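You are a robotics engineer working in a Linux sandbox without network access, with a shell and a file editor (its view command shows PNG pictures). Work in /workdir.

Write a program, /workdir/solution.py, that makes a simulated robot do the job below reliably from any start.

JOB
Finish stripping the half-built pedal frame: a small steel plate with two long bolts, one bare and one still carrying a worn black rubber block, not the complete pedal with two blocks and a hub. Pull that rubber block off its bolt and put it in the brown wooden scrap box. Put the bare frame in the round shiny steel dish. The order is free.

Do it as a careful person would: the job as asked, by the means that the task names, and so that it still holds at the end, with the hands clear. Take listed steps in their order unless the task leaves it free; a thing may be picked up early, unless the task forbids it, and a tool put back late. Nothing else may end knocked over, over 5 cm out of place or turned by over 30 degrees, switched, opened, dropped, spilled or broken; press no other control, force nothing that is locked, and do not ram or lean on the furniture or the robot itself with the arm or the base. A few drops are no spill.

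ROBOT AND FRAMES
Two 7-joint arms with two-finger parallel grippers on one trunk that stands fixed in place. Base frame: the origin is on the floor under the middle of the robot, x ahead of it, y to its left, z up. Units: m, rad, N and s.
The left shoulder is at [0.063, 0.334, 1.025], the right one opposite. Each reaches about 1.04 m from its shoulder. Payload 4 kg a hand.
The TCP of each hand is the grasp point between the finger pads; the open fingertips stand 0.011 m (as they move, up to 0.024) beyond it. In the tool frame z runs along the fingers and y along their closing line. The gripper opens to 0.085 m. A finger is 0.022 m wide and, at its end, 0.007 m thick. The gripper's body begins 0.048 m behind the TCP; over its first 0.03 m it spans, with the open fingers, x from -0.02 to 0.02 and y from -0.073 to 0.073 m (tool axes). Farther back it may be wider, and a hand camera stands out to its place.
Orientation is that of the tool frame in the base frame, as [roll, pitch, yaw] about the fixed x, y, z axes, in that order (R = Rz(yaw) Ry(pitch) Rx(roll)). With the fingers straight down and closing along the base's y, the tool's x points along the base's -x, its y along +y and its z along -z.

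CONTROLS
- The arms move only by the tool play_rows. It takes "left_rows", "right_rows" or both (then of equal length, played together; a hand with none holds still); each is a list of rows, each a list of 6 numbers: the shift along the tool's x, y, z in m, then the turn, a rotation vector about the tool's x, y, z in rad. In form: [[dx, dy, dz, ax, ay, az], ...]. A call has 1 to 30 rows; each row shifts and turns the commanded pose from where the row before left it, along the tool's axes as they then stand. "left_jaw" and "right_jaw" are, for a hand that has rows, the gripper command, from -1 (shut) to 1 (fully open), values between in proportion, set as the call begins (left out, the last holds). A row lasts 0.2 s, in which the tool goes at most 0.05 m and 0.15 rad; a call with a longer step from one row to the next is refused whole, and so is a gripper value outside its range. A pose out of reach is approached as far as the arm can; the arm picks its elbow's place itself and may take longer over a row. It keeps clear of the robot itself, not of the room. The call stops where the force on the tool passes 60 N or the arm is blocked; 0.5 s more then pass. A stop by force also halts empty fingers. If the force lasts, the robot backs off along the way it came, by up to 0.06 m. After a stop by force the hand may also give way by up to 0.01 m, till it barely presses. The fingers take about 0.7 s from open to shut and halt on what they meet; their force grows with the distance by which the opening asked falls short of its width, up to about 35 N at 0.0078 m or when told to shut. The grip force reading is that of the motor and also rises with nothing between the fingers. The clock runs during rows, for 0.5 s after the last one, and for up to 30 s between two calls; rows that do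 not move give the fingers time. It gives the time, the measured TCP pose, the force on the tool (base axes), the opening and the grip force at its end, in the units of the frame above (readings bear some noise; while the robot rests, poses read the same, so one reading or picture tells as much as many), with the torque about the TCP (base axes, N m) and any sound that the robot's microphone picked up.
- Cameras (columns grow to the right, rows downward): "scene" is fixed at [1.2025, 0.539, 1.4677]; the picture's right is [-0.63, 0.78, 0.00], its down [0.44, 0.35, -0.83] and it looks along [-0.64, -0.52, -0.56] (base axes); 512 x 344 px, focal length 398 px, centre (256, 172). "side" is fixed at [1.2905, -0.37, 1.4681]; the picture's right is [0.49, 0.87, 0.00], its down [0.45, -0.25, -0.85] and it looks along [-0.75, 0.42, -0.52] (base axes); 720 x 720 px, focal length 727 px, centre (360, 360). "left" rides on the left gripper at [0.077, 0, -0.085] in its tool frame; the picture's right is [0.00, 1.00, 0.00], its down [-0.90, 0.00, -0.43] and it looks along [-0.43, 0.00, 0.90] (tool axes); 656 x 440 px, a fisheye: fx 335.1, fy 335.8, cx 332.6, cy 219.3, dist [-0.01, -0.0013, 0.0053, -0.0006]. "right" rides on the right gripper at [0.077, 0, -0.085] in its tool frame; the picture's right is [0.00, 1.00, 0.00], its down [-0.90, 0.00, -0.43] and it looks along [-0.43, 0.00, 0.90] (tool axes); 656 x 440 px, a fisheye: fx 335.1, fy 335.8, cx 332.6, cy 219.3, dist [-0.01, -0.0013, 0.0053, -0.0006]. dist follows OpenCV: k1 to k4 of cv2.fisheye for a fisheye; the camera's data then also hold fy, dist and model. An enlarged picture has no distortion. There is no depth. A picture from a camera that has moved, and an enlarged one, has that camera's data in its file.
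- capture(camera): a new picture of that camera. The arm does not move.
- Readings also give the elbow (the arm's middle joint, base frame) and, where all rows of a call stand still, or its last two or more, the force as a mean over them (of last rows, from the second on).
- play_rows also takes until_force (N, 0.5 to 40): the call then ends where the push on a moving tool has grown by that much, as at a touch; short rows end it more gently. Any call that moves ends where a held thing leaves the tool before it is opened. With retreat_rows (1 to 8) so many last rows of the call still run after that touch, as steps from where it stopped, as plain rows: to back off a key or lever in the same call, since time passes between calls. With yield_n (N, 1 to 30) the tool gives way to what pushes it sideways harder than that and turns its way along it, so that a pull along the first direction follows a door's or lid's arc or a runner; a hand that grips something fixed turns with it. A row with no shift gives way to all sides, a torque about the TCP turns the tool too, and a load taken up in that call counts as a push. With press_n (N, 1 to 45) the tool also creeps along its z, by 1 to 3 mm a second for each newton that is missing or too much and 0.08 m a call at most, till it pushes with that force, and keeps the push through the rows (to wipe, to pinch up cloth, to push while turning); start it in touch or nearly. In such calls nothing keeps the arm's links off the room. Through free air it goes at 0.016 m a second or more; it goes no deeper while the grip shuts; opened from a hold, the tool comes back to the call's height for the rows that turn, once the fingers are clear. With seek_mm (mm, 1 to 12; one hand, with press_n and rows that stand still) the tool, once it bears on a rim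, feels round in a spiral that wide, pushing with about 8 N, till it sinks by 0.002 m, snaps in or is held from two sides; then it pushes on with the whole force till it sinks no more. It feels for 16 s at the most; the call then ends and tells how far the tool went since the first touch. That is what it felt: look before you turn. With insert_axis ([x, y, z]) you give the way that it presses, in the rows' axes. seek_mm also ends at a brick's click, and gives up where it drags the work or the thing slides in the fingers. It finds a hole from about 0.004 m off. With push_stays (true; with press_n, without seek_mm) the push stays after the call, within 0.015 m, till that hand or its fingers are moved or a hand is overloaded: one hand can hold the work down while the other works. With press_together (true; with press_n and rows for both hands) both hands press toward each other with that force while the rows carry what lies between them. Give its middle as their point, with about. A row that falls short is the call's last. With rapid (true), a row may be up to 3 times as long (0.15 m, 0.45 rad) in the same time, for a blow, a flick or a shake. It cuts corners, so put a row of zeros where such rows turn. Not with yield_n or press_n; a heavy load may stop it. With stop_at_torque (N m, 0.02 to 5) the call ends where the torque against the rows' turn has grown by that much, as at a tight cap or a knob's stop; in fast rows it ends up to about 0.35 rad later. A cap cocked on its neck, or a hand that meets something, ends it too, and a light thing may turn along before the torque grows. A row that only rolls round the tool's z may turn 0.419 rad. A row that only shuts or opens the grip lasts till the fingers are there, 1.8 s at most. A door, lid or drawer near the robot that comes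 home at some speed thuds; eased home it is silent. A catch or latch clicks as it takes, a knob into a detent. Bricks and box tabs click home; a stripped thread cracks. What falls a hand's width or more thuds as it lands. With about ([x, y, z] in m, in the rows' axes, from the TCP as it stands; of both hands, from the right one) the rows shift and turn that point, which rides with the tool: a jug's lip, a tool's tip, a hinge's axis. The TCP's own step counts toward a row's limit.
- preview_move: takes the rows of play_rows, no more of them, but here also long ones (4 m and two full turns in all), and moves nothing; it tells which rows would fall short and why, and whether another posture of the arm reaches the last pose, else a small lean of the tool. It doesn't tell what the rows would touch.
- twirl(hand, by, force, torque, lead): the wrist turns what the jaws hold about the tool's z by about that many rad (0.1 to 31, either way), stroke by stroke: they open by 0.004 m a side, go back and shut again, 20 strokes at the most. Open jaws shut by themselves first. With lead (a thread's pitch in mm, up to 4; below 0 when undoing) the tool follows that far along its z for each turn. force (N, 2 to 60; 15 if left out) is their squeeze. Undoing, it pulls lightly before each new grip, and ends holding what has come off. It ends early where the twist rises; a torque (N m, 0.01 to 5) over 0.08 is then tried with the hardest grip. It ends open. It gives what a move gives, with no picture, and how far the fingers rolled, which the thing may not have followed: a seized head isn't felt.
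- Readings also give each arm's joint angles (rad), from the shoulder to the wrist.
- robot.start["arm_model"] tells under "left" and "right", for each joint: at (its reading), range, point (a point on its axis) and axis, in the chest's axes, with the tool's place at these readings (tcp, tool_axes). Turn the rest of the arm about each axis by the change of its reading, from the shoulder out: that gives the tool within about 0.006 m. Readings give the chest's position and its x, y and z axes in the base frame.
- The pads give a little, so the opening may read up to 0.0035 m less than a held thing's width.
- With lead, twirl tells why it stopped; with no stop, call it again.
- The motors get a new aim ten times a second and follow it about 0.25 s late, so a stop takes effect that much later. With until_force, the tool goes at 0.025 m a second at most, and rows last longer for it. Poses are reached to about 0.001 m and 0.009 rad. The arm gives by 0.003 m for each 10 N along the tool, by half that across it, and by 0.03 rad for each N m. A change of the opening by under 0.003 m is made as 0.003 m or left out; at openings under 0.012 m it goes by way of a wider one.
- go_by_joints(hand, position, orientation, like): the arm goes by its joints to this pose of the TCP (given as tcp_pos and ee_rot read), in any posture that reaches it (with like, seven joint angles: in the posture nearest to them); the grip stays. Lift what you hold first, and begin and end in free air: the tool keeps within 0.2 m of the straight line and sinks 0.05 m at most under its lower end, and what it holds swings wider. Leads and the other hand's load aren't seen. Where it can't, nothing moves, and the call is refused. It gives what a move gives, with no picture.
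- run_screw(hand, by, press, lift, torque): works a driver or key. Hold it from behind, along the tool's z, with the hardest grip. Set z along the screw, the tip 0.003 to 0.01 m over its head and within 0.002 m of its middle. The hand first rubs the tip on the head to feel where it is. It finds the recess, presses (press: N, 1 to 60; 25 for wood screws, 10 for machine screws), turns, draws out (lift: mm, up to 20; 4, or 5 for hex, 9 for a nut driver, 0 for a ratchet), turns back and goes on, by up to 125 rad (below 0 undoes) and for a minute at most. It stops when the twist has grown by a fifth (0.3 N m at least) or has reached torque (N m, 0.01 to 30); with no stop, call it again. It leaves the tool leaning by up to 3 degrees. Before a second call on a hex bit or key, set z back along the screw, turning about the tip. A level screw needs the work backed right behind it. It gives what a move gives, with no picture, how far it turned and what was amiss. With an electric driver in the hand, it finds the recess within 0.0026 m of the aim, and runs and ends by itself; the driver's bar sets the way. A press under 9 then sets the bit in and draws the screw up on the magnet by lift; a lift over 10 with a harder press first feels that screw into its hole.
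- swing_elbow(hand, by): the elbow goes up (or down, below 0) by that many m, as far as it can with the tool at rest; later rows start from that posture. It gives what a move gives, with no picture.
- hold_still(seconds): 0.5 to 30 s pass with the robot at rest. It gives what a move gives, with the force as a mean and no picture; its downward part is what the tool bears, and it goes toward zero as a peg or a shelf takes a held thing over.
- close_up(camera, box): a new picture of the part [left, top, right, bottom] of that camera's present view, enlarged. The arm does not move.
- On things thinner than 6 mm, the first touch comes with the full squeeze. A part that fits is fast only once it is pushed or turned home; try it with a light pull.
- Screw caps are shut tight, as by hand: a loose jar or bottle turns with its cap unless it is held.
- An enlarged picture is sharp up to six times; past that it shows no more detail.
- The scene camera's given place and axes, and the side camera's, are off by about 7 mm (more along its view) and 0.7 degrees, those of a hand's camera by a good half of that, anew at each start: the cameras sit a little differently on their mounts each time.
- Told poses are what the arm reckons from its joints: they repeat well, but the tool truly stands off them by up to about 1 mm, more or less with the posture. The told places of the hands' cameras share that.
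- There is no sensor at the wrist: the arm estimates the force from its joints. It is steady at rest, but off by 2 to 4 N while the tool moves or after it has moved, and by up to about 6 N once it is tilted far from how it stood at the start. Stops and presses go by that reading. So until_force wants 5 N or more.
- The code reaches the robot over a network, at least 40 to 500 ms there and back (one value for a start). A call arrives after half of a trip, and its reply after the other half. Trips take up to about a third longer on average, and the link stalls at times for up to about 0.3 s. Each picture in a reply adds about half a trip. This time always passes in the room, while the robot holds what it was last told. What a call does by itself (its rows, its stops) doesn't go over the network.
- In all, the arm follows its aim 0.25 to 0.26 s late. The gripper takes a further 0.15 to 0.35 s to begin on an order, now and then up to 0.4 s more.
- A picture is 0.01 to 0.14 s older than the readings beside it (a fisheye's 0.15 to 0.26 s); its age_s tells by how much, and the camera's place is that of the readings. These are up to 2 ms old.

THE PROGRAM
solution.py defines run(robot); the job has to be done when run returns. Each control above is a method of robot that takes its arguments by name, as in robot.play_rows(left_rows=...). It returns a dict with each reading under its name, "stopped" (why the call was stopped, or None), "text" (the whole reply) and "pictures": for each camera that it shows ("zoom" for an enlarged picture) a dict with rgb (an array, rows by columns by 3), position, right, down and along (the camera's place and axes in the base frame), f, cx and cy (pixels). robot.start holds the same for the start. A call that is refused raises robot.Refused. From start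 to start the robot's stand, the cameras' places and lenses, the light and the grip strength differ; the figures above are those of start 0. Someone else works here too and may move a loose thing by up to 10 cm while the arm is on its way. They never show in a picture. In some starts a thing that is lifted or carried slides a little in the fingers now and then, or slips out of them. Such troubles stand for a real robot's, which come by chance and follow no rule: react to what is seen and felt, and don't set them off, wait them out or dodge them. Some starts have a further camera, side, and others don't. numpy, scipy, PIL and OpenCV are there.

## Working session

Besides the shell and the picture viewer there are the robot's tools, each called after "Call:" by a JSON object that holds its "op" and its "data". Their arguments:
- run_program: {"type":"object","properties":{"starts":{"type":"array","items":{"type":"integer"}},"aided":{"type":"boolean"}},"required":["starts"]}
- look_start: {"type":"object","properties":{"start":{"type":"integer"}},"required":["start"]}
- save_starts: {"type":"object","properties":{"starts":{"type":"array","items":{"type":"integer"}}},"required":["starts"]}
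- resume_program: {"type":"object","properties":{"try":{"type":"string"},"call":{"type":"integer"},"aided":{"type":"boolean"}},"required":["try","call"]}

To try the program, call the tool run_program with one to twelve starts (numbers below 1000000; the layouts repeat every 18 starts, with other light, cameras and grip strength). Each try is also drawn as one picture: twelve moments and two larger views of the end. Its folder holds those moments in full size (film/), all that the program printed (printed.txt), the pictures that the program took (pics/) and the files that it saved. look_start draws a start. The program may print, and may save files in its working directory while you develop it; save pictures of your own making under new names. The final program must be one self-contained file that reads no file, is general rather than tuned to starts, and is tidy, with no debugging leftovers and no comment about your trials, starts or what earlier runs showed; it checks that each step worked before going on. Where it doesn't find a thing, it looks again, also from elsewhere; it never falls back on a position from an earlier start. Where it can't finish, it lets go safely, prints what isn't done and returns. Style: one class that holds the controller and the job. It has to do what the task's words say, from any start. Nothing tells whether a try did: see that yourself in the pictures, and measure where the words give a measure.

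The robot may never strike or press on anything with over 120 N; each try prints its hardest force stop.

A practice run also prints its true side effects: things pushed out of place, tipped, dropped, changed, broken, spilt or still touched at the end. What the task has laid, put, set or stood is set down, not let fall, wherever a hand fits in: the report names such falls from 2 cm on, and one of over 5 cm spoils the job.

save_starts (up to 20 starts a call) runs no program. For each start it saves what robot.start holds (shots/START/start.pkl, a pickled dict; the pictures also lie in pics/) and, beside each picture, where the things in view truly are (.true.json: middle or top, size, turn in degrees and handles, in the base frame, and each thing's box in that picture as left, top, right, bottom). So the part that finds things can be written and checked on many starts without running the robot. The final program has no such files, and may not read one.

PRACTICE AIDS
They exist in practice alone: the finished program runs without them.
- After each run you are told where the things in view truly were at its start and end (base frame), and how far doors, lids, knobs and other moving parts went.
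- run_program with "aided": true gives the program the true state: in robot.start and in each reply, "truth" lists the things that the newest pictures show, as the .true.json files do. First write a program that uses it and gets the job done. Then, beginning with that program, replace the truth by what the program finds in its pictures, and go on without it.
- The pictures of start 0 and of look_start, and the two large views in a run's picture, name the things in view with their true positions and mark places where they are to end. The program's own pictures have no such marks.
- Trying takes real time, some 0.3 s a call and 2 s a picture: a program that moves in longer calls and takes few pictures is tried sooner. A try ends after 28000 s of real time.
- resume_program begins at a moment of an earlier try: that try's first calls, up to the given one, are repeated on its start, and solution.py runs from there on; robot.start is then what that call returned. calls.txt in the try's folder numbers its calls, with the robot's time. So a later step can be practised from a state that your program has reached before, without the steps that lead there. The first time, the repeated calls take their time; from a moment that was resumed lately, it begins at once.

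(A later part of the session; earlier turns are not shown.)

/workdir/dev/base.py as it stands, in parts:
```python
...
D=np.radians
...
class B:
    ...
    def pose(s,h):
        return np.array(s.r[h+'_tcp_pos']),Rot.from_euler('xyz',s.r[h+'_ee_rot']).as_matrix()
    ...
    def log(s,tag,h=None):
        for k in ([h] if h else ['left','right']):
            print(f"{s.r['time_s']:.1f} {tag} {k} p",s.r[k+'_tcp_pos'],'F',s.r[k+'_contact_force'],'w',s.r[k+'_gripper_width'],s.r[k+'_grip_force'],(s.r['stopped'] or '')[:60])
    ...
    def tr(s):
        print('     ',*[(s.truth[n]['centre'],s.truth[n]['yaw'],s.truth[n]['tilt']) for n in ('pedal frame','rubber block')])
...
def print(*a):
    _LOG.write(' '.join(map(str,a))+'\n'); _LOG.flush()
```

```bash
mkdir -p /workdir/src && cd /workdir && cat > src/a_head.py <<'E'
"""Strip the half-built pedal frame: rubber block into the scrap box, bare frame into the dish.

The right hand holds the frame down by its bare bolt while the left hand pulls the block off.
The block is handed to the right hand, which lays it in the box; the left hand then takes the
frame by its plate and stands it in the dish. Everything is found with the two hand cameras, by
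fitting the outlines of the things to the edges in the pictures.
"""
from itertools import combinations, product
from types import SimpleNamespace

import cv2
import numpy as np
from scipy.ndimage import maximum_filter
from scipy.optimize import least_squares
from scipy.spatial.transform import Rotation

rad = np.radians
UP = np.array([0.0, 0.0, 1.0])
SIDE = {"left": 1, "right": -1}

# The robot (m).
FULL_OPENING = 0.085
SHOULDER = np.array([0.063, 0.334, 1.025])
WRIST_BACK = 0.31
WRIST_REACH = 0.725

# The things (m), each with its origin on the surface that it rests on.
BOLT_OFFSET, BOLT_RADIUS, BOLT_TOP = 0.023, 0.0025, 0.094
PLATE_HEIGHT, PLATE_WIDTH, PLATE_LENGTH = 0.003, 0.024, 0.064
BLOCK_DEPTH, BLOCK_WIDTH, BLOCK_LENGTH = 0.022, 0.025, 0.082
BOX_HALF, BOX_WALL, BOX_HEIGHT, BOX_FLOOR = np.array([0.131, 0.101]), 0.01, 0.1, 0.01
DISH_RADIUS, DISH_HEIGHT, DISH_FLOOR = 0.075, 0.042, 0.014


def turn(vector):
    """Rotation matrix of a rotation vector."""
    return Rotation.from_rotvec(vector).as_matrix()


def heading(angle):
    """Level unit vector with this azimuth."""
    return np.array([np.cos(angle), np.sin(angle), 0.0])


def wrap(angle):
    return (angle + np.pi) % (2 * np.pi) - np.pi


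def aim(azimuth, pitch):
    """Tool axes that point along an azimuth, pitched down, with the camera on top."""
    z = np.cos(pitch) * heading(azimuth) - np.sin(pitch) * UP
    y = heading(azimuth - np.pi / 2)
    return np.column_stack([np.cross(y, z), y, z])


def lattice(*ranges, count=2):
    """Evenly spaced points that fill a cuboid."""
    return np.array(list(product(*(np.linspace(*r, count) for r in ranges))))


def circle(radius, z, x=0.0, count=24):
    return np.array([radius * heading(a) + [x, 0, z] for a in np.arange(count) * 2 * np.pi / count])


def fingertip(opening):
    """How far the fingertips stand beyond the TCP."""
    return 0.024 - 0.013 * (max(opening, 0) / FULL_OPENING) ** 1.5


def hand_parts(opening):
    """The hand as convex clouds of points in the tool frame: fingers and palm first."""
    tip, gap = fingertip(opening), opening / 2
    finger = [lattice((-0.011, 0.011), (gap, gap + 0.008), (tip - 0.038, tip), count=3)]
    joints = [lattice((-0.012, 0.012), (gap, gap + 0.013), (tip - 0.02, tip - 0.018)),
              lattice((-0.02, 0.02), (gap, gap + 0.031), (tip - 0.058, tip - 0.045)),
              lattice((-0.02, 0.02), (0.01, 0.068), (-0.092, -0.073))]
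    finger += [np.linspace(a, b, 4).reshape(-1, 3) for a, b in zip(joints, joints[1:])]
    body = [((-0.02, 0.02), (-0.04, 0.04), (-0.085, -0.052)),
            ((-0.038, 0.038), (-0.04, 0.04), (-0.2, -0.085)),
            ((-0.054, -0.037), (-0.016, 0.016), (-0.124, -0.087)),
            ((0.038, 0.099), (-0.015, 0.015), (-0.12, -0.086)),
            ((0.035, 0.078), (-0.045, 0.045), (-0.169, -0.142)),
            ((-0.045, 0.045), (-0.045, 0.045), (-0.35, -0.2))]
    return [p * [1, s, 1] for p in finger for s in (1, -1)] + [lattice(*b, count=5) for b in body]


def make_shape(wires=(), solids=(), rubber=(), tilt=(0, 0, 0), spacing=0.004, period=2 * np.pi):
    """A thing's model, tilted into an attitude in which it rests.

    Wires are closed edges, solids are convex clouds, and rubber is a solid that looks dark.
    """
    groups = [[p @ turn(tilt).T for p in group] for group in (wires, solids, rubber)]
    lift = -min(p[:, 2].min() for group in groups for p in group) if np.any(tilt) else 0.0
    wires, solids, rubber = ([p + lift * UP for p in group] for group in groups)
    return SimpleNamespace(wires=wires, solids=solids + rubber, spacing=spacing, period=period,
                           dark=[0] * len(solids) + [1] * len(rubber), tilt=turn(tilt), lift=lift)


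def make_shapes():
    """Models of all that the job handles. The frame's x axis runs towards the block's bolt."""
    edge = [(0, 12), (4.5, 11.1), (9, 8), (24, 8), (28, 6.9), (30.9, 4), (32, 0)]
    quarter = np.array([[x / 1000, y / 1000, PLATE_HEIGHT] for x, y in edge])
    half = np.vstack([quarter[:-1], quarter[:0:-1] * [1, -1, 1]])
    plate = [np.vstack([half, half * [-1, -1, 1]]), circle(0.0085, PLATE_HEIGHT, count=16)]
    bolts = [np.vstack([circle(BOLT_RADIUS, z, x, 8) for z in (0, BOLT_TOP)])
             for x in (-BOLT_OFFSET, BOLT_OFFSET)]
    section = np.array([[x * s, y * t, 0] for x, y in ((0.5, 0.33), (0.33, 0.5))
                        for s in (1, -1) for t in (1, -1)]) * [BLOCK_DEPTH, BLOCK_WIDTH, 0]
    block = np.vstack([section * scale + s * (BLOCK_LENGTH / 2 - inset) * UP
                       for scale, inset in ((0.75, 0), (1, 0.008)) for s in (1, -1)])
    seated = block + [BOLT_OFFSET, 0, PLATE_HEIGHT + 0.001 + BLOCK_LENGTH / 2]
    corners = np.array([[1, 1], [-1, 1], [-1, -1], [1, -1]])
    rims = [np.c_[corners * (BOX_HALF - inset), [BOX_HEIGHT] * 4] for inset in (0, BOX_WALL)]
    return {
        "box": make_shape(rims, spacing=0.02, period=np.pi),
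        "dish": make_shape([circle(DISH_RADIUS, DISH_HEIGHT, count=48)], spacing=0.008, period=0),
        "upright block": make_shape(rubber=[block + BLOCK_LENGTH / 2 * UP], period=0),
        "lying block": make_shape(rubber=[block], tilt=(0, np.pi / 2, 0), period=np.pi),
        "loaded frame": make_shape(plate, bolts, [seated]),
        "upright frame": make_shape(plate, bolts, period=np.pi),
        "leaning frame": make_shape(plate, bolts, tilt=(rad(15), 0, 0)),
        "lying frame": make_shape(plate, bolts, tilt=(rad(96), 0, 0)),
    }


def project(view, points):
    """Pixel positions of points in a fisheye picture."""
    local = (np.asarray(points, np.float32) - np.float32(view.origin)) @ np.float32(view.axes)
    radius = np.hypot(local[..., 0], local[..., 1]) + 1e-9
    angle = np.minimum(np.arctan2(radius, local[..., 2]), 1.6)
    square = angle * angle
    k1, k2, k3, k4 = view.distortion
    scale = angle * (1 + square * (k1 + square * (k2 + square * (k3 + square * k4)))) / radius
    return local[..., :2] * scale[..., None] * view.focus + view.centre


def sample(image, pixels):
    """Values of an image at an array (rows, columns, 2) of pixel positions; zero outside it."""
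    return cv2.remap(image, np.float32(pixels), None, cv2.INTER_LINEAR)


def blur(image, sigma):
    return cv2.GaussianBlur(image, (0, 0), sigma)


def edge_map(view, sigma):
    """Per pixel, scaled by the local contrast: the edge's direction (doubled) and its slope."""
    if sigma not in view.edges:
        smooth = blur(view.log_rgb, min(sigma, 1.0))
        gx, gy = (cv2.Sobel(smooth, -1, *order, scale=1 / 8) for order in ((1, 0), (0, 1)))
        spread = np.sqrt(max(sigma ** 2 - 1, 0.1))
        xx, xy, yy = (blur(a.mean(axis=2), spread) for a in (gx * gx, gx * gy, gy * gy))
        energy = 0.5 * (xx + yy + blur(xx + yy, 2.5 * sigma)) + 0.012 ** 2
        slopes = [blur(g.mean(axis=2), spread) / np.sqrt(energy) for g in (gx, gy)]
        view.edges[sigma] = np.dstack([(xx - yy) / energy, 2 * xy / energy, *slopes]) * view.clear[..., None]
    return view.edges[sigma]


def outline(shape, yaw, place, view, thinning=1):
    """Points along the outline that a shape shows in a view, with weights for the edge map."""
    axes = turn(yaw * UP)
    loops = [wire @ axes.T + place for wire in shape.wires]
    ahead = (place - view.origin) / np.linalg.norm(place - view.origin)
    across = np.cross(view.axes[:, 1], ahead)
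    plane = np.column_stack([across, np.cross(ahead, across)])

    def flatten(points):
        return (points - view.origin) @ plane / ((points - view.origin) @ ahead)[:, None]

    for solid in shape.solids:
        corners = solid @ axes.T + place
        loops.append(corners[cv2.convexHull(np.float32(flatten(corners)), returnPoints=False)[:, 0]])
    starts = np.vstack(loops)
    sides = np.vstack([np.roll(loop, -1, axis=0) - loop for loop in loops])
    owners = np.repeat(np.arange(len(loops)) - len(shape.wires), [len(loop) for loop in loops])
    lengths = np.linalg.norm(sides, axis=1) + 1e-9
    ends = np.cumsum(lengths)
    marks = np.arange(shape.spacing / 2, ends[-1], shape.spacing * thinning)
    index = np.searchsorted(ends, marks)
    points = starts[index] + sides[index] * (1 - (ends[index] - marks) / lengths[index])[:, None]
    shown = np.ones(len(points), bool)
    flat = flatten(points)
    for number, loop in enumerate(loops[len(shape.wires):]):
        hull = flatten(loop)
        side, offset = np.roll(hull, -1, axis=0) - hull, flat[:, None] - hull
        inside = (side[:, 0] * offset[..., 1] > side[:, 1] * offset[..., 0]).all(axis=1)
        shown &= ~inside | (owners[index] == number)
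    points, index = points[shown], index[shown]
    tangent = project(view, points + 0.002 * sides[index] / lengths[index, None]) - project(view, points)
    normal = np.arctan2(-tangent[:, 0], tangent[:, 1])
    dark = np.array([o >= 0 and shape.dark[o] for o in owners[index]], float)
    weights = np.column_stack([np.cos(2 * normal) * (1 - dark / 2), np.sin(2 * normal) * (1 - dark / 2),
                               np.cos(normal) * dark / 2, np.sin(normal) * dark / 2])
    return points, np.float32(weights)


def match(shape, yaw, place, shifts, views, sigma, thinning=1):
    """How well the shape's outline lies on edges of the views, for each shift of its place."""
    total, seen, count = 0.0, 0.0, 0
    for view in views:
        points, weights = outline(shape, yaw, place, view, thinning)
        pixels = project(view, np.float32(points) + np.float32(shifts)[:, None])
        total += sample(edge_map(view, sigma), pixels).reshape(len(shifts), -1) @ weights.ravel()
        seen += sample(view.clear, pixels).sum(axis=1)
        count += len(points)
    return total / np.maximum(seen, 0.5 * count)
E
cat > src/b_see.py <<'E'


class PedalJob:
    """Controls the robot and does the job."""

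    def __init__(self, robot):
        self.robot = robot
        self.readings = dict(robot.start)
        self.shapes = make_shapes()
        self.camera_error = {hand: np.zeros(6) for hand in SIDE}
        self.table = None

    # ---------------------------------------------------------------- readings

    def position(self, hand):
        return np.array(self.readings[f"{hand}_tcp_pos"])

    def axes(self, hand):
        return Rotation.from_euler("xyz", self.readings[f"{hand}_ee_rot"]).as_matrix()

    def opening(self, hand):
        return self.readings[f"{hand}_gripper_width"]

    def hand_clouds(self, hand):
        return [p @ self.axes(hand).T + self.position(hand) for p in hand_parts(self.opening(hand))]

    # ---------------------------------------------------------------- seeing

    def make_view(self, hand, picture):
        """A hand camera's picture with its geometry and a mask of what the hands leave clear."""
        view = SimpleNamespace(
            hand=hand, edges={}, log_rgb=np.log(np.float32(picture["rgb"]) + 15),
            told_origin=np.array(picture["position"]),
            told_axes=np.column_stack([picture[k] for k in ("right", "down", "along")]),
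            focus=np.float32([picture["f"], picture["fy"]]),
            centre=np.float32([picture["cx"], picture["cy"]]), distortion=picture["dist"])
        self.mount(view, self.camera_error[hand])
        rows, columns = np.indices(view.log_rgb.shape[:2])
        hidden = np.uint8(np.hypot(columns - view.centre[0], rows - view.centre[1]) > 1.02 * view.focus[0])
        for owner in SIDE:
            for cloud in self.hand_clouds(owner)[:7 if owner == hand else None]:
                cloud = cloud[(cloud - view.origin) @ view.axes[:, 2] > 0.01]
                if len(cloud):
                    cv2.fillConvexPoly(hidden, cv2.convexHull(np.int32(project(view, cloud))), 1)
        margin = 9 if self.camera_error[hand].any() else 31
        view.clear = np.float32(1 - cv2.dilate(hidden, np.ones((margin, margin), np.uint8)))
        return view

    @staticmethod
    def mount(view, error):
        """Place a view's camera: its told pose plus the mounting error (shift, turn)."""
        view.origin = view.told_origin + view.told_axes @ error[:3]
        view.axes = view.told_axes @ turn(error[3:])

    @staticmethod
    def top_view(view, height, step):
        """A level plane ahead of the robot as seen in a view: texture, validity and its points."""
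        x, y = np.meshgrid(np.arange(0.4, 1.15, step), np.arange(-0.65, 0.65, step))
        points = np.dstack([x, y, np.full_like(x, height)])
        pixels = project(view, points)
        texture = sample(blur(view.log_rgb.mean(axis=2), step / 0.003), pixels)
        texture = blur(texture, 1) - blur(texture, 6)
        texture /= np.sqrt(blur(texture ** 2, 8) + 1e-4)
        near = np.linalg.norm(points - view.origin, axis=2) < 2 * (view.origin[2] - height)
        valid = cv2.erode(np.uint8(near & (sample(view.clear, pixels) > 0.99)), np.ones((9, 9), np.uint8))
        return texture, valid, points

    def find_table(self, views):
        """The height of the level plane on which the views agree best."""
        def agreement(height):
            tops = [self.top_view(view, height, 0.005) for view in views]
            return sum((a[0] * b[0] * a[1] * b[1]).sum() for a, b in combinations(tops, 2))
        lowest_camera = min(view.origin[2] for view in views)
        self.table = max(np.arange(0.55, lowest_camera - 0.15, 0.006), key=agreement)

    def calibrate(self, views):
        """Fit the cameras' mounting errors and the table's height to spots seen in two views."""
        tops = [self.top_view(view, self.table, 0.0015) for view in views]
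        images = [np.uint8(np.clip(128 + 45 * top[0], 0, 255)) for top in tops]
        pairs = []
        for i, j in combinations(range(len(views)), 2):
            spots = cv2.goodFeaturesToTrack(images[i], 250, 0.01, 14, mask=tops[i][1] & tops[j][1], blockSize=15)
            if spots is None:
                continue
            flow = dict(winSize=(25, 25), maxLevel=2)
            there = cv2.calcOpticalFlowPyrLK(images[i], images[j], spots, None, **flow)[0]
            likeness = [cv2.matchTemplate(cv2.getRectSubPix(images[i], (25, 25), a[0]),
                                          cv2.getRectSubPix(images[j], (25, 25), b[0]), cv2.TM_CCOEFF_NORMED)[0, 0]
                        if tops[j][1][tuple(np.clip(np.int32(b[0, ::-1]), 0, np.array(images[j].shape) - 1))] else 0
                        for a, b in zip(spots, there)]
            good = np.array(likeness) > 0.7
            if good.sum() > 5:
                pairs.append([(views[k], (sample(np.float32(tops[k][2]), s[good])[:, 0] - views[k].origin) @ views[k].axes)
                              for k, s in ((i, spots), (j, there))])

        def misses(guess):
            for view in views:
                self.mount(view, guess[:6] if view.hand == "left" else guess[6:12])
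            gaps = [guess[:12] / np.tile([0.004] * 3 + [0.007] * 3, 2)]
            for pair in pairs:
                hits = []
                for view, rays in pair:
                    rays = rays @ view.axes.T
                    hits.append(view.origin + rays * ((guess[12] - view.origin[2]) / rays[:, 2:]))
                gaps.append((hits[0] - hits[1])[:, :2].ravel() / 0.001)
            return np.concatenate(gaps)

        guess = np.r_[self.camera_error["left"], self.camera_error["right"], self.table]
        for tolerance in (3, 0.7):
            guess = least_squares(misses, guess, loss="cauchy", f_scale=tolerance, x_scale=0.003).x
        agreeing = int((np.abs(misses(guess)[12:]) < 1).sum() / 2)
        self.camera_error, self.table = {"left": guess[:6], "right": guess[6:12]}, guess[12]
        return agreeing
E
cat > dev/off.py <<'E'
import json,glob,sys,time,numpy as np,cv2
from types import SimpleNamespace as NS
np.set_printoptions(precision=4,suppress=True,linewidth=200)
def load_mod(files):
    import types
    m=types.ModuleType('sol'); exec(compile(''.join(open(f).read() for f in files),'sol','exec'),m.__dict__); return m
def pic(f):
    d=json.load(open(f[:-4]+'.json')); d['rgb']=cv2.imread(f)[...,::-1].copy(); return d
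def shots(run):
    """list of (hand, picture, readings, truth)"""
    fs=sorted(f for f in glob.glob(run+'/pics/*.png') if f.endswith(('left.png','right.png')))
    L=[json.loads(l) for l in open(run+'/truth.jsonl')]
    out=[]; 
    recs=[L[0],L[0]]+[l for l in L[1:] if l['cams'][0] in('left','right')]
    for f,l in zip(fs,recs):
        out.append(NS(hand='left' if f.endswith('left.png') else 'right',pic=pic(f),r=l['r'],truth={t['name']:t for t in (l['truth'] or []) if t['name']!='rubber block' or t['centre'][0]<0.98},f=f))
    return out
def view(job,s):
    job.readings.update(s.r); v=job.make_view(s.hand,s.pic); v.rgb=s.pic['rgb']; v.shot=s; return v
E
cat > dev/t1.py <<'E'
from off import *
m=load_mod(['src/a_head.py','src/b_see.py'])
import pickle
cal={}
for s in range(1,9):
    S=shots(f'runs/010_start{s}'); job=m.PedalJob(NS(start={}))
    V=[view(job,x) for x in S[:8]]
    t=time.time(); job.find_table(V[2:4]); h0=job.table; t1=time.time()-t
    for it in range(2):
        n=job.calibrate(V); print(s,round(h0,3),n,round(job.table,4),job.camera_error['left']*1000//0.1/10,job.camera_error['right']*1000//0.1/10,round(t1,1),round(time.time()-t,1))
    cal[s]=(job.camera_error,job.table)
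pickle.dump(cal,open('/tmp/cal.pkl','wb'))
E
PYTHONPATH=dev python dev/t1.py
```

```text
Traceback (most recent call last):
  File "/workdir/dev/t1.py", line 1, in <module>
    from off import *
  File "/workdir/dev/off.py", line 1, in <module>
    import json,glob,sys,time,numpy as np,cv2
ModuleNotFoundError: No module named 'cv2'
```

```bash
cd /workdir && python dev/t1.py
```

```text
1 0.802 2265 0.8004 [ 3.  -1.4 -3.1  1.3  5.9 -8. ] [-1.9 -0.3  6.3  3.8  3.4 -3.6] 1.5 3.3
1 0.802 2327 0.8004 [ 3.  -1.3 -3.1  1.6  6.  -8.1] [-2.  -0.5  6.3  3.5  3.6 -3.7] 1.5 4.9
2 0.802 1988 0.8003 [  1.3  -3.4  -5.3 -10.1  -5.9   4.3] [-2.4  0.5 -3.5  0.2  0.   5.1] 1.6 3.3
2 0.802 2055 0.8003 [  1.2  -3.4  -5.3 -10.1  -5.7   4.4] [-2.3  0.6 -3.4  0.3 -0.3  5.2] 1.6 4.8
3 0.802 1737 0.8002 [ 0.8  0.4 -5.7  0.9  6.4 -4.5] [ 2.6 -3.7  3.7  0.5 -0.8  6.5] 1.5 3.2
3 0.802 1778 0.8002 [ 0.7  0.5 -5.8  1.   6.5 -4.6] [ 2.7 -3.7  3.6  0.6 -1.   6.7] 1.5 4.8
4 0.814 1917 0.8007 [-1.1 -0.5  0.1 -4.6 -5.1 -6.8] [-2.2  1.2  4.7 -6.  -0.3 -6.9] 1.5 3.1
4 0.814 2108 0.8006 [-1.1 -0.5  0.1 -4.6 -5.1 -7. ] [-2.3  1.2  4.7 -5.9 -0.1 -7. ] 1.5 4.6
5 0.814 999 0.7981 [-2.1  1.   2.4  0.6  2.  -2.7] [ 1.2  1.4 -0.3 -9.9  0.5 -1.8] 1.5 2.9
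5 0.814 1218 0.7982 [-2.5  0.9  2.2  0.3  2.4 -2.8] [  1.9   0.4  -0.9 -11.7  -0.9  -1.1] 1.5 4.3
6 0.796 2243 0.7998 [ 2.4  0.2 -0.9  1.4 11.1  5.9] [ 2.9 -0.6 -4.6 -0.7  4.7 -6.6] 1.4 2.9
6 0.796 2296 0.7999 [ 2.7  0.1 -1.   1.3 10.6  6. ] [ 2.8 -0.5 -4.6 -0.5  4.7 -6.6] 1.4 4.3
7 0.814 1305 0.8 [-1.3 -2.1 -4.   1.2 -2.2  2.5] [-2.5  3.  -2.  -6.1  3.7  0.8] 1.4 2.8
7 0.814 1692 0.8001 [-1.6 -2.8 -4.1  0.  -1.5  2.7] [-2.6  2.2 -2.8 -7.4  4.5  0.7] 1.4 4.3
8 0.808 2044 0.7996 [-1.5  3.9  0.9  6.1  0.2 -1.8] [ 0.7 -0.6  3.7  2.   1.4  0. ] 1.4 2.7
8 0.808 2189 0.7996 [-1.6  4.   0.9  6.3  0.3 -1.8] [ 0.7 -0.6  3.7  1.9  1.4 -0.1] 1.4 4.3
```

```bash
cd /workdir && cat > src/c_find.py <<'E'

    def refine(self, name, place, yaw, views, reach=0.006):
        """The best pose of a shape near a guess: a thing with a name, place, yaw and score."""
        shape = self.shapes[name]
        size = max(np.abs(p[:, :2]).max() for p in shape.wires + shape.solids)
        steps = np.c_[lattice((-1, 1), (-1, 1), count=7), np.zeros(49)]
        for sigma in (2.0, 2.0, 1.0, 1.0, 1.0):
            yaws = yaw + np.linspace(-1, 1, 5) * reach / size if shape.period else [yaw]
            scores = np.array([match(shape, a, place, steps * reach, views, sigma) for a in yaws])
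            i, j = np.unravel_index(scores.argmax(), scores.shape)
            yaw, place, reach = yaws[i], place + steps[j] * reach, reach * 0.55
        return SimpleNamespace(name=name, place=place, yaw=wrap(yaw), score=scores.max())

    def candidates(self, name, centre, half, views, step, yaws, count):
        """The few poses in a rectangle around a centre at which a shape matches best, roughly."""
        found = []
        tiles = np.ceil(np.asarray(half) / 0.07).astype(int)
        size = np.asarray(half) / tiles
        x, y = np.meshgrid(*(np.arange(-s, s, step) for s in size))
        shifts = np.column_stack([x.ravel(), y.ravel(), np.zeros(x.size)])
        for tile in np.ndindex(*tiles):
            place = np.r_[centre[:2] + size * (2 * np.array(tile) + 1 - tiles), centre[2]]
            scores = np.array([match(self.shapes[name], a, place, shifts, views, 2.0, 2) for a in yaws])
            scores = scores.reshape(len(yaws), *x.shape)
            peaks = np.argwhere(scores == maximum_filter(scores, size=(3, 5, 5)))
            peaks = sorted(peaks, key=lambda peak: -scores[tuple(peak)])[:count]
            found += [(scores[a, i, j], place + [x[i, j], y[i, j], 0], yaws[a]) for a, i, j in peaks]
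        return [pose[1:] for pose in sorted(found, key=lambda pose: -pose[0])[:count]]

    def search(self, name, centre, half, views, yaws=None, count=6):
        """The best poses of a shape in a rectangle around a centre, the best first."""
        period = self.shapes[name].period
        if yaws is None:
            yaws = np.arange(0, period, rad(5 if name == "box" else 15)) if period else [0.0]
        distance = min(np.linalg.norm(view.origin - centre) for view in views)
        step = np.clip(distance / 70, 0.002, 0.005)
        poses = self.candidates(name, np.asarray(centre), half, views, step, yaws, count)
        return sorted((self.refine(name, *pose, views) for pose in poses), key=lambda thing: -thing.score)
E
cat >> dev/off.py <<'E'
def draw(m,job,v,things,zoom=None,k=3):
    im=cv2.resize(v.rgb[...,::-1],None,fx=k,fy=k,interpolation=cv2.INTER_CUBIC)
    c=cv2.resize(v.clear,None,fx=k,fy=k); im[c<0.5]=(im[c<0.5]*0.6+np.array([40,0,0])).astype(np.uint8)
    for t in things:
        P,w=m.outline(job.shapes[t.name],t.yaw,t.place,v,0.5)
        for u in (m.project(v,P)+0.5)*k-0.5: cv2.circle(im,tuple(int(round(a)) for a in u),1,(0,0,255),-1)
    if zoom:
        u=(m.project(v,things[0].place+[0,0,0.04])*k).astype(int); im=np.pad(im,((zoom,zoom),(zoom,zoom),(0,0)))
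        u=np.clip(u,0,[656*k,440*k]); im=im[u[1]:u[1]+2*zoom,u[0]:u[0]+2*zoom]
    return im
def tile(ims,cols,out):
    ims=ims+[ims[0]*0]*(-len(ims)%cols); cv2.imwrite(out,np.vstack([np.hstack(ims[i:i+cols]) for i in range(0,len(ims),cols)]))
E
cat > dev/t2.py <<'E'
from off import *
m=load_mod(['src/a_head.py','src/b_see.py','src/c_find.py'])
import pickle
cal=pickle.load(open('/tmp/cal.pkl','rb')); ims=[]
def fmt(t,tr): return f"{t.score:.2f} d={np.round((t.place[:2]-np.array(tr[:2]))*1000,1)} yaw {np.degrees(t.yaw):.1f}"
for s in range(1,9):
    S=shots(f'runs/010_start{s}'); job=m.PedalJob(NS(start={})); job.camera_error,job.table=cal[s]
    V=[view(job,x) for x in S[:9]]; T={}
    for x in S[:9]: T.update(x.truth)
    t=time.time(); C=np.array([0.75,0,job.table]); H=(0.28,0.56)
    b=job.search('box',C,H,V[2:6],count=3); t1=time.time()
    d=job.search('dish',C,H,V[2:6],count=6); t2=time.time()
    k=job.search('upright block',C,H,V[2:8],count=6); t3=time.time()
    fr=[]
    for c in k:
        fr+=sorted([job.refine('loaded frame',c.place-0.023*m.heading(a),a,V[2:8],0.003) for a in np.radians(np.arange(10,360,30))],key=lambda t:-t.score)[:2]
    fr.sort(key=lambda t:-t.score); t4=time.time()
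    f2=job.refine('loaded frame',fr[0].place,fr[0].yaw,V[8:9],0.004)
    f3=job.refine('loaded frame',fr[0].place,fr[0].yaw,V[2:9],0.004)
    print(s,'box',fmt(b[0],T['wooden box'].get('top',T['wooden box'].get('centre'))),'| dish',fmt(d[0],T['parts dish']['top']),[round(float(x.score),2) for x in d[1:]],'| blk',[round(float(x.score),2) for x in k])
    print('   frame',fmt(fr[0],T['pedal frame']['centre']),[round(float(x.score),2) for x in fr[1:4]],'| near',fmt(f2,T['pedal frame']['centre']),'| all',fmt(f3,T['pedal frame']['centre']),np.round(np.diff([t,t1,t2,t3,t4]),1))
    if s in (1,5,7,8): ims+=[draw(m,job,V[8],[f2],240),draw(m,job,V[3],[fr[0]],240,6),draw(m,job,V[4],[d[0]],240),draw(m,job,V[5],[b[0]],240,1)]
tile(ims,4,'/tmp/m1.png')
E
python dev/t2.py
```

```text
1 box 0.84 d=[-2.  -1.5] yaw 89.8 | dish 0.83 d=[-1.8 -4.6] yaw 0.0 [0.67, 0.34, 0.29, 0.28, 0.27] | blk [0.84, 0.61, 0.61, 0.34, 0.3, 0.3]
   frame 0.78 d=[-1.8 -1.6] yaw 90.0 [0.58, 0.41, 0.41] | near 0.92 d=[-0.5 -1.5] yaw 90.3 | all 0.78 d=[-1.3 -2. ] yaw 90.0 [12.2  0.3  0.5  8.4]
2 box 0.93 d=[-0.5 -1. ] yaw 90.0 | dish 1.05 d=[-0.8 -0.8] yaw 0.0 [0.63, 0.38, 0.38, 0.29, 0.27] | blk [0.79, 0.59, 0.59, 0.45, 0.44, 0.44]
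   frame 0.84 d=[-0.6 -0.1] yaw 89.6 [0.59, 0.35, 0.35] | near 0.91 d=[ 0.3 -0.8] yaw 90.6 | all 0.82 d=[-0.3 -0.7] yaw 89.9 [11.   0.2  0.5  8.1]
3 box 0.85 d=[-1.5 -1.5] yaw 90.0 | dish 0.96 d=[-0.8 -2.5] yaw 0.0 [0.44, 0.43, 0.41, 0.34, 0.26] | blk [0.79, 0.52, 0.45, 0.44, 0.38, 0.35]
   frame 0.83 d=[-1.1 -0.3] yaw 90.0 [0.55, 0.37, 0.36] | near 0.91 d=[-0.8  0.6] yaw 90.2 | all 0.84 d=[-1.1 -0. ] yaw 90.0 [11.9  0.3  0.5  8. ]
4 box 0.81 d=[ 0.1 -0.9] yaw 89.7 | dish 0.97 d=[-0.3 -2.8] yaw 0.0 [0.75, 0.36, 0.31, 0.3, 0.27] | blk [0.82, 0.61, 0.61, 0.38, 0.37, 0.34]
   frame 0.81 d=[ 0.  -0.9] yaw 90.2 [0.59, 0.39, 0.39] | near 0.93 d=[ 0.4 -0.5] yaw 89.9 | all 0.83 d=[ 0.1 -0.8] yaw 90.2 [11.1  0.3  0.5  8.9]
5 box 0.92 d=[ 0.8 -2.5] yaw 89.9 | dish 0.97 d=[-0.8  0.3] yaw 0.0 [0.59, 0.3, 0.3, 0.28, 0.24] | blk [0.81, 0.58, 0.58, 0.46, 0.42, 0.39]
   frame 0.79 d=[0.4 0. ] yaw 90.2 [0.56, 0.37, 0.33] | near 0.90 d=[ 1.6 -1.4] yaw 90.2 | all 0.75 d=[ 1.1 -1.1] yaw 90.2 [12.   0.2  0.5  7.8]
6 box 0.92 d=[ 1. -2.] yaw 90.0 | dish 0.94 d=[ 0.8 -0.6] yaw 0.0 [0.5, 0.47, 0.39, 0.28, 0.27] | blk [0.76, 0.54, 0.45, 0.43, 0.43, 0.34]
   frame 0.84 d=[ 1.1 -0.1] yaw 90.6 [0.52, 0.38, 0.35] | near 0.94 d=[ 1.1 -1.1] yaw 90.3 | all 0.85 d=[ 1.3 -0.5] yaw 90.0 [12.1  0.3  0.5  8.5]
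7 box 0.80 d=[-1.4 -0.8] yaw 89.6 | dish 0.89 d=[-0.6 -3.9] yaw 0.0 [0.75, 0.31, 0.29, 0.28, 0.23] | blk [0.77, 0.63, 0.63, 0.46, 0.45, 0.44]
   frame 0.73 d=[-0.8 -1.8] yaw 90.0 [0.55, 0.4, 0.4] | near 0.93 d=[ 0.1 -0.8] yaw 90.0 | all 0.75 d=[-0.5 -1.4] yaw 90.0 [11.1  0.2  0.5  8.5]
8 box 0.94 d=[ 0.8 -1.5] yaw 90.1 | dish 0.99 d=[ 0.3 -0.5] yaw 0.0 [0.59, 0.37, 0.37, 0.3, 0.28] | blk [0.84, 0.56, 0.56, 0.4, 0.39, 0.38]
   frame 0.87 d=[0.5 0. ] yaw 90.2 [0.6, 0.36, 0.34] | near 0.94 d=[ 1.  -1.1] yaw 90.2 | all 0.86 d=[ 0.9 -0.6] yaw 90.2 [11.5  0.2  0.4  7.3]
```

View /tmp/m1.png

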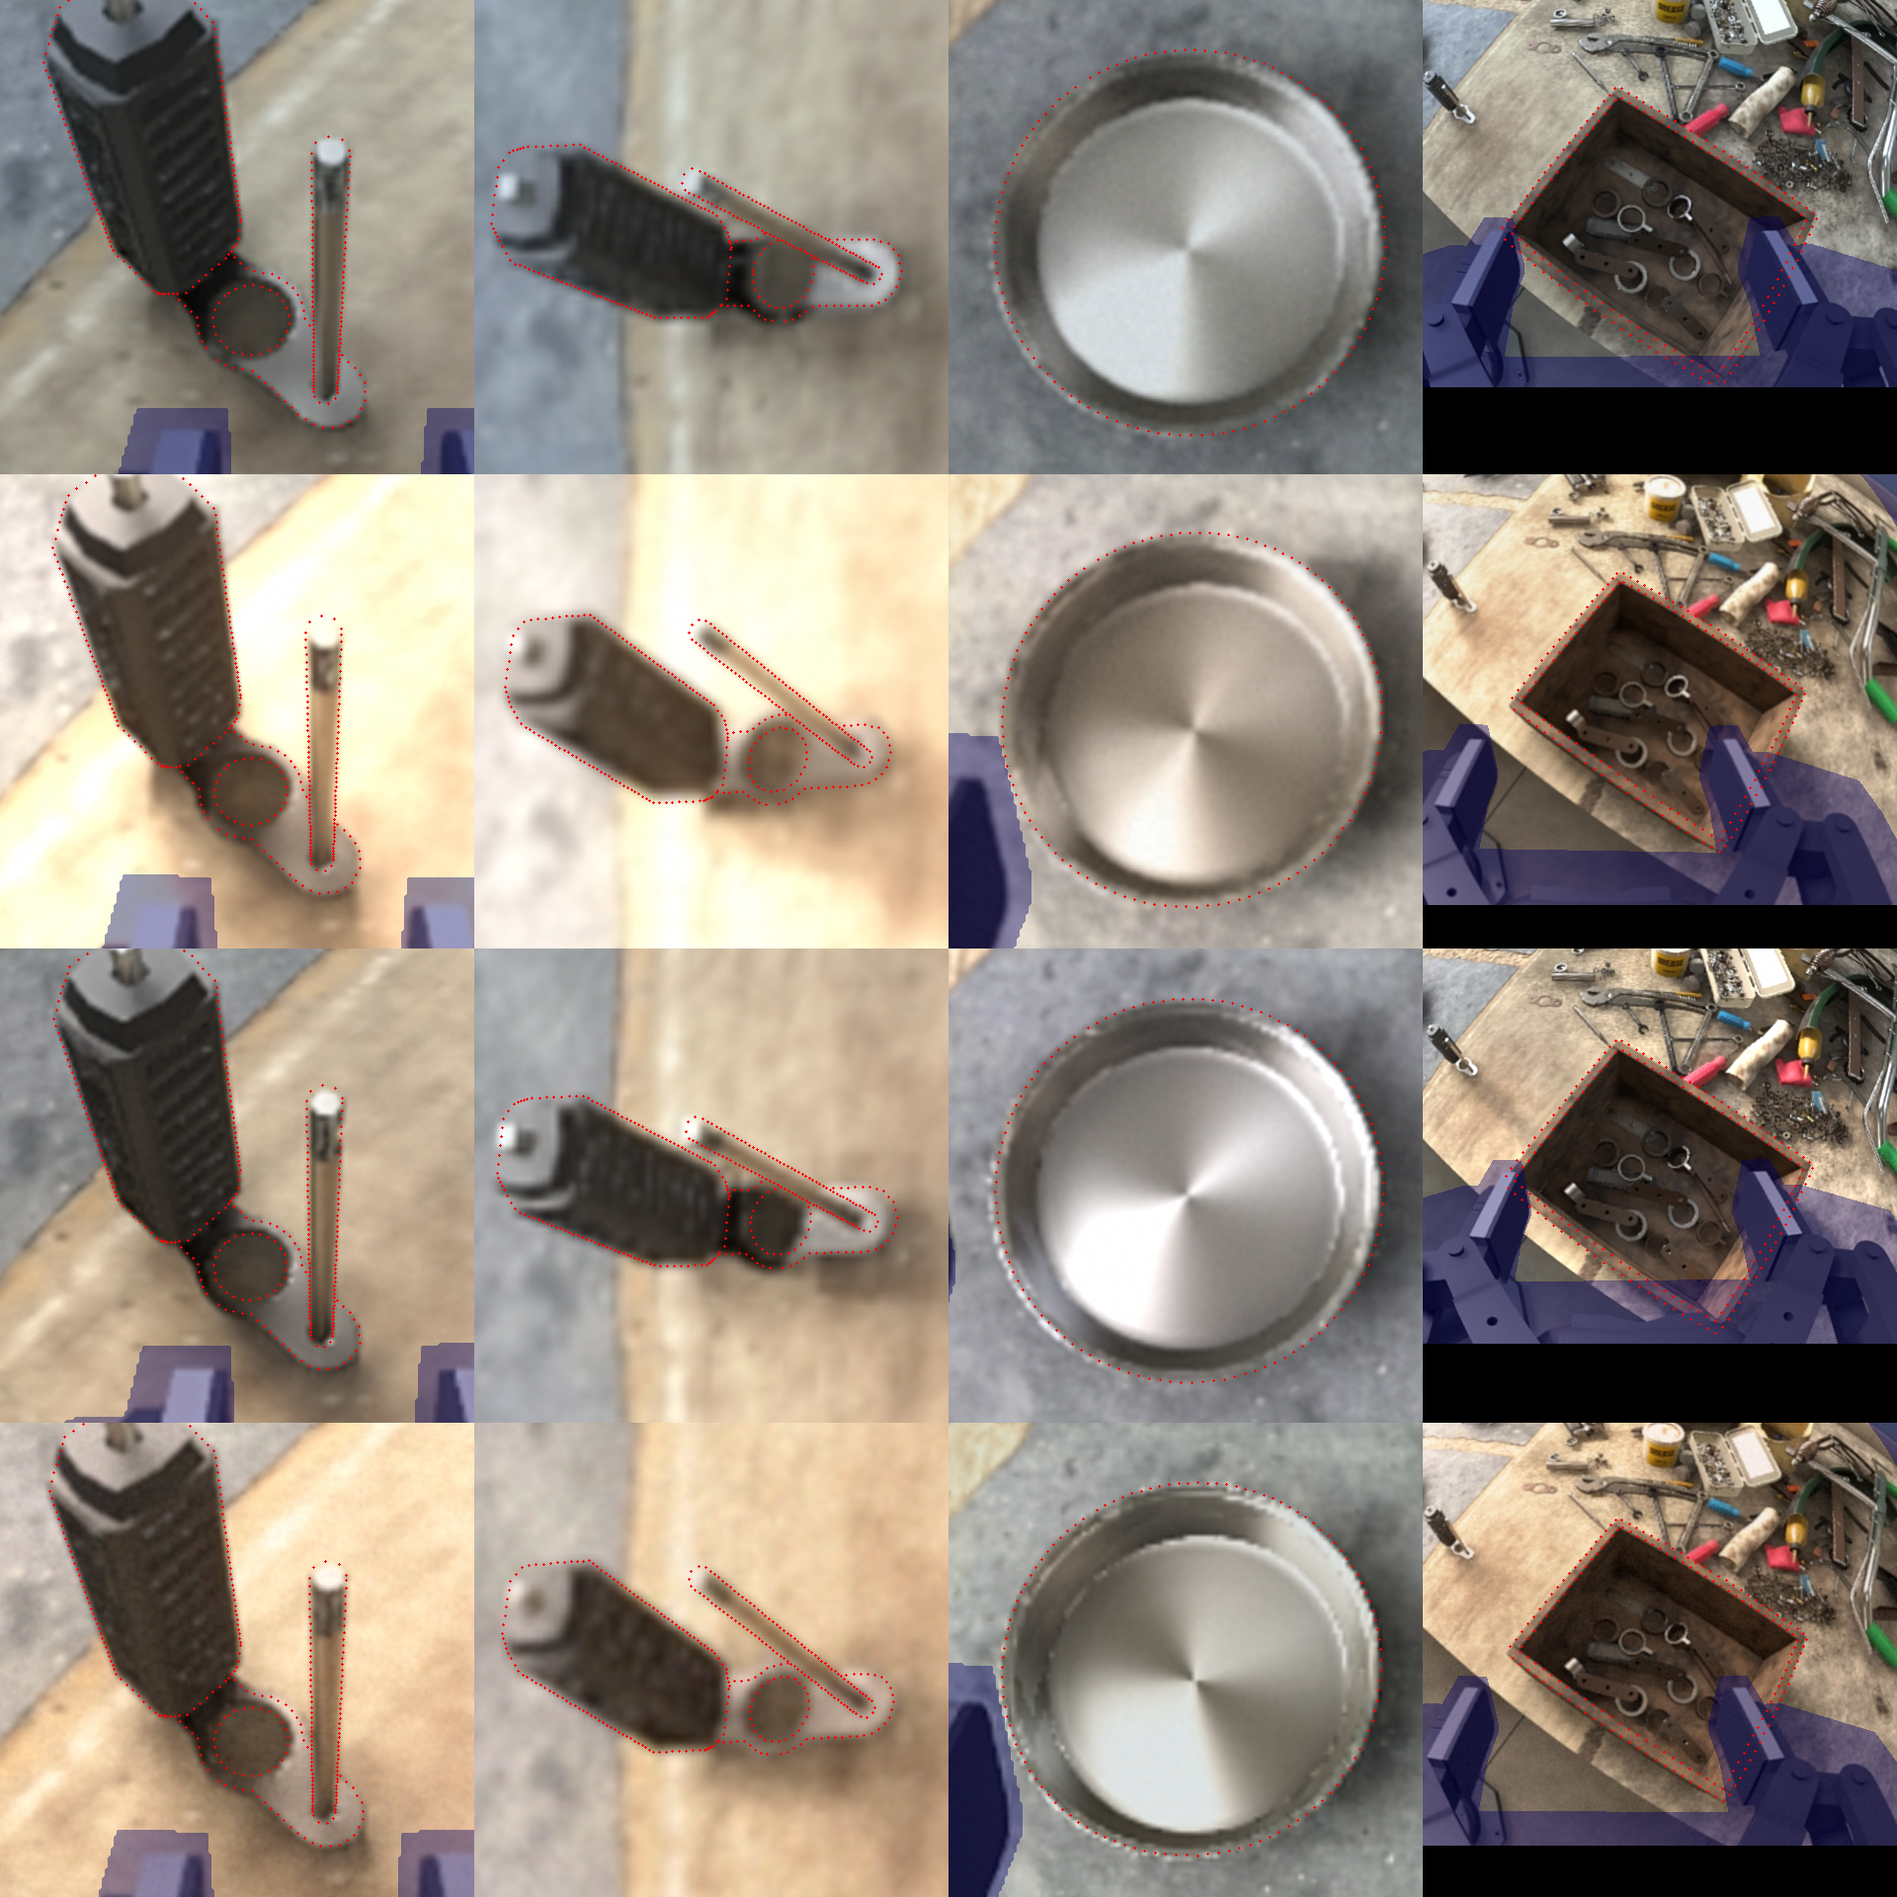

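```bash
cd /workdir && cat > dev/t3.py <<'E'
from off import *
m=load_mod(['src/a_head.py','src/b_see.py','src/c_find.py'])
import pickle
cal=pickle.load(open('/tmp/cal.pkl','rb')); D=[]
for s in (2,3,4,6,8):
    S=shots(f'runs/010_start{s}'); job=m.PedalJob(NS(start={})); job.camera_error,job.table=cal[s]
    V=[view(job,x) for x in S[:9]]; T={}
    for x in S[:9]: T.update(x.truth)
    D.append((job,V,T))
z0=np.zeros((1,3))
def sc(shape,name,idx,yaw=0):
    return np.mean([m.match(shape,yaw,np.r_[T[name].get('top',T[name].get('centre'))[:2],0.8],z0,[V[i] for i in idx],1.0)[0] for job,V,T in D])
print('dish'); rs=np.arange(0.058,0.080,0.001); print(rs)
for h in (0.002,0.005,0.008,0.011,0.014,0.038,0.04,0.042,0.044):
    print(h,np.array([int(100*sc(m.make_shape([m.circle(r,h,count=48)],spacing=0.008),'parts dish',range(2,9))) for r in rs]))
print('box'); ins=np.arange(-0.004,0.016,0.001); print(ins)
c=np.array([[1, 1], [-1, 1], [-1, -1], [1, -1]])
for h in (0.096,0.098,0.1,0.102):
    print(h,np.array([int(100*sc(m.make_shape([np.c_[c*(m.BOX_HALF-i),[h]*4]],spacing=0.01),'wooden box',range(2,9),np.pi/2)) for i in ins]))
E
python dev/t3.py
cat > dev/t4.py <<'E'
from off import *
m=load_mod(['src/a_head.py','src/b_see.py','src/c_find.py'])
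import pickle
cal=pickle.load(open('/tmp/cal.pkl','rb')); ims=[]
for s in range(1,9):
    S=shots(f'runs/010_start{s}'); job=m.PedalJob(NS(start={})); job.camera_error,job.table=cal[s]
    for idx in ([12],[18],[19],[12,18,19],[22]):
        V=[view(job,S[i]) for i in idx]; tr=S[idx[-1]].truth.get('pedal frame')
        if not tr: continue
        C=np.r_[np.array(tr['centre'][:2])+[0.01,-0.013],job.table+(0.014 if idx==[22] else 0)]; t=time.time()
        R=[job.search(n,C,(0.06,0.06),V,count=4)[0] for n in ('upright frame','leaning frame','lying frame')]
        b=max(R,key=lambda t:t.score); c=b.place+job.shapes[b.name].lift*m.UP+m.turn(b.yaw*m.UP)@job.shapes[b.name].tilt@[0,0,0.003]
        print(s,idx,'true',tr['yaw'],tr['tilt'],'|',b.name[:4],round(np.degrees(b.yaw)),np.round((c-tr['centre'])*1000,1),np.round([r.score for r in R],2),round(time.time()-t,1))
        if idx in([19],[22]): ims.append(draw(m,job,V[0],[b],200,2))
tile(ims,4,'/tmp/m1.png')
E
python dev/t4.py
```

```text
dish
[0.058 0.059 0.06  0.061 0.062 0.063 0.064 0.065 0.066 0.067 0.068 0.069 0.07  0.071 0.072 0.073 0.074 0.075 0.076 0.077 0.078 0.079]
0.002 [12 14 16 18 21 23 25 27 29 32 32 30 29 28 28 28 28 28 28 28 29 30]
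0.005 [20 23 25 28 31 32 36 39 40 40 38 35 33 31 31 31 31 29 28 28 26 26]
0.008 [25 31 36 42 48 53 58 59 56 51 46 42 38 35 32 29 27 22 20 18 17 17]
0.011 [30 39 48 58 71 79 85 82 71 59 50 42 36 30 24 20 15 11  9  9  9 10]
0.014 [47 57 66 77 86 90 89 77 63 50 41 34 28 23 16 13 10  7  6  7  8  8]
0.038 [ 6  7  8  9 11 13 16 21 27 37 49 65 76 82 82 81 83 83 78 68 56 45]
0.04 [ 7  7  9 10 11 14 17 23 30 41 53 66 75 80 83 86 90 90 84 70 55 42]
0.042 [ 9 10 12 14 16 19 23 28 36 46 55 63 68 73 78 84 89 89 80 65 50 38]
0.044 [14 15 18 19 22 26 30 36 43 49 55 59 61 65 70 75 76 72 62 51 41 32]
box
[-0.004 -0.003 -0.002 -0.001  0.     0.001  0.002  0.003  0.004  0.005  0.006  0.007  0.008  0.009  0.01   0.011  0.012  0.013  0.014  0.015]
0.096 [35 47 57 62 63 58 44 31 24 27 35 47 60 67 73 72 59 43 33 26]
0.098 [29 41 53 65 73 71 56 38 26 23 28 41 58 72 86 90 77 56 39 27]
0.1 [23 32 43 57 73 81 72 55 38 27 27 36 51 69 88 97 87 69 47 30]
0.102 [18 26 35 48 66 79 77 66 53 39 32 34 44 59 77 89 85 74 56 41]
1 [12] true -90.0 0 | upri 90 [-0.6 -1.3  0.4] [1.03 0.45 0.42] 0.7
1 [18] true -90.0 0 | lyin -99 [  7.5 -12.1   9.4] [0.42 0.38 0.47] 0.4
1 [19] true -90.0 0 | upri 90 [-1.6 -1.7  0.4] [0.75 0.38 0.57] 0.9
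1 [12, 18, 19] true -90.0 0 | upri 90 [-1.5 -2.   0.4] [0.75 0.24 0.32] 2.2
1 [22] true -90.0 0 | upri 90 [-0.7 -1.8  0.4] [0.59 0.4  0.42] 0.7
2 [12] true -96.0 96 | lyin 85 [-1.  -2.1  0.3] [0.27 0.43 0.77] 0.6
2 [18] true -96.0 96 | lean -74 [-2.1 21.  -8.2] [0.14 0.49 0.35] 0.4
2 [19] true -96.0 96 | lean -160 [34.3 31.1 -8.2] [0.44 0.63 0.58] 0.7
2 [12, 18, 19] true -96.0 96 | lyin 85 [-0.7 -2.   0.3] [0.18 0.23 0.6 ] 2.1Traceback (most recent call last):
  File "/workdir/dev/t4.py", line 8, in <module>
    V=[view(job,S[i]) for i in idx]; tr=S[idx[-1]].truth.get('pedal frame')
                ~^^^
IndexError: list index out of range
```

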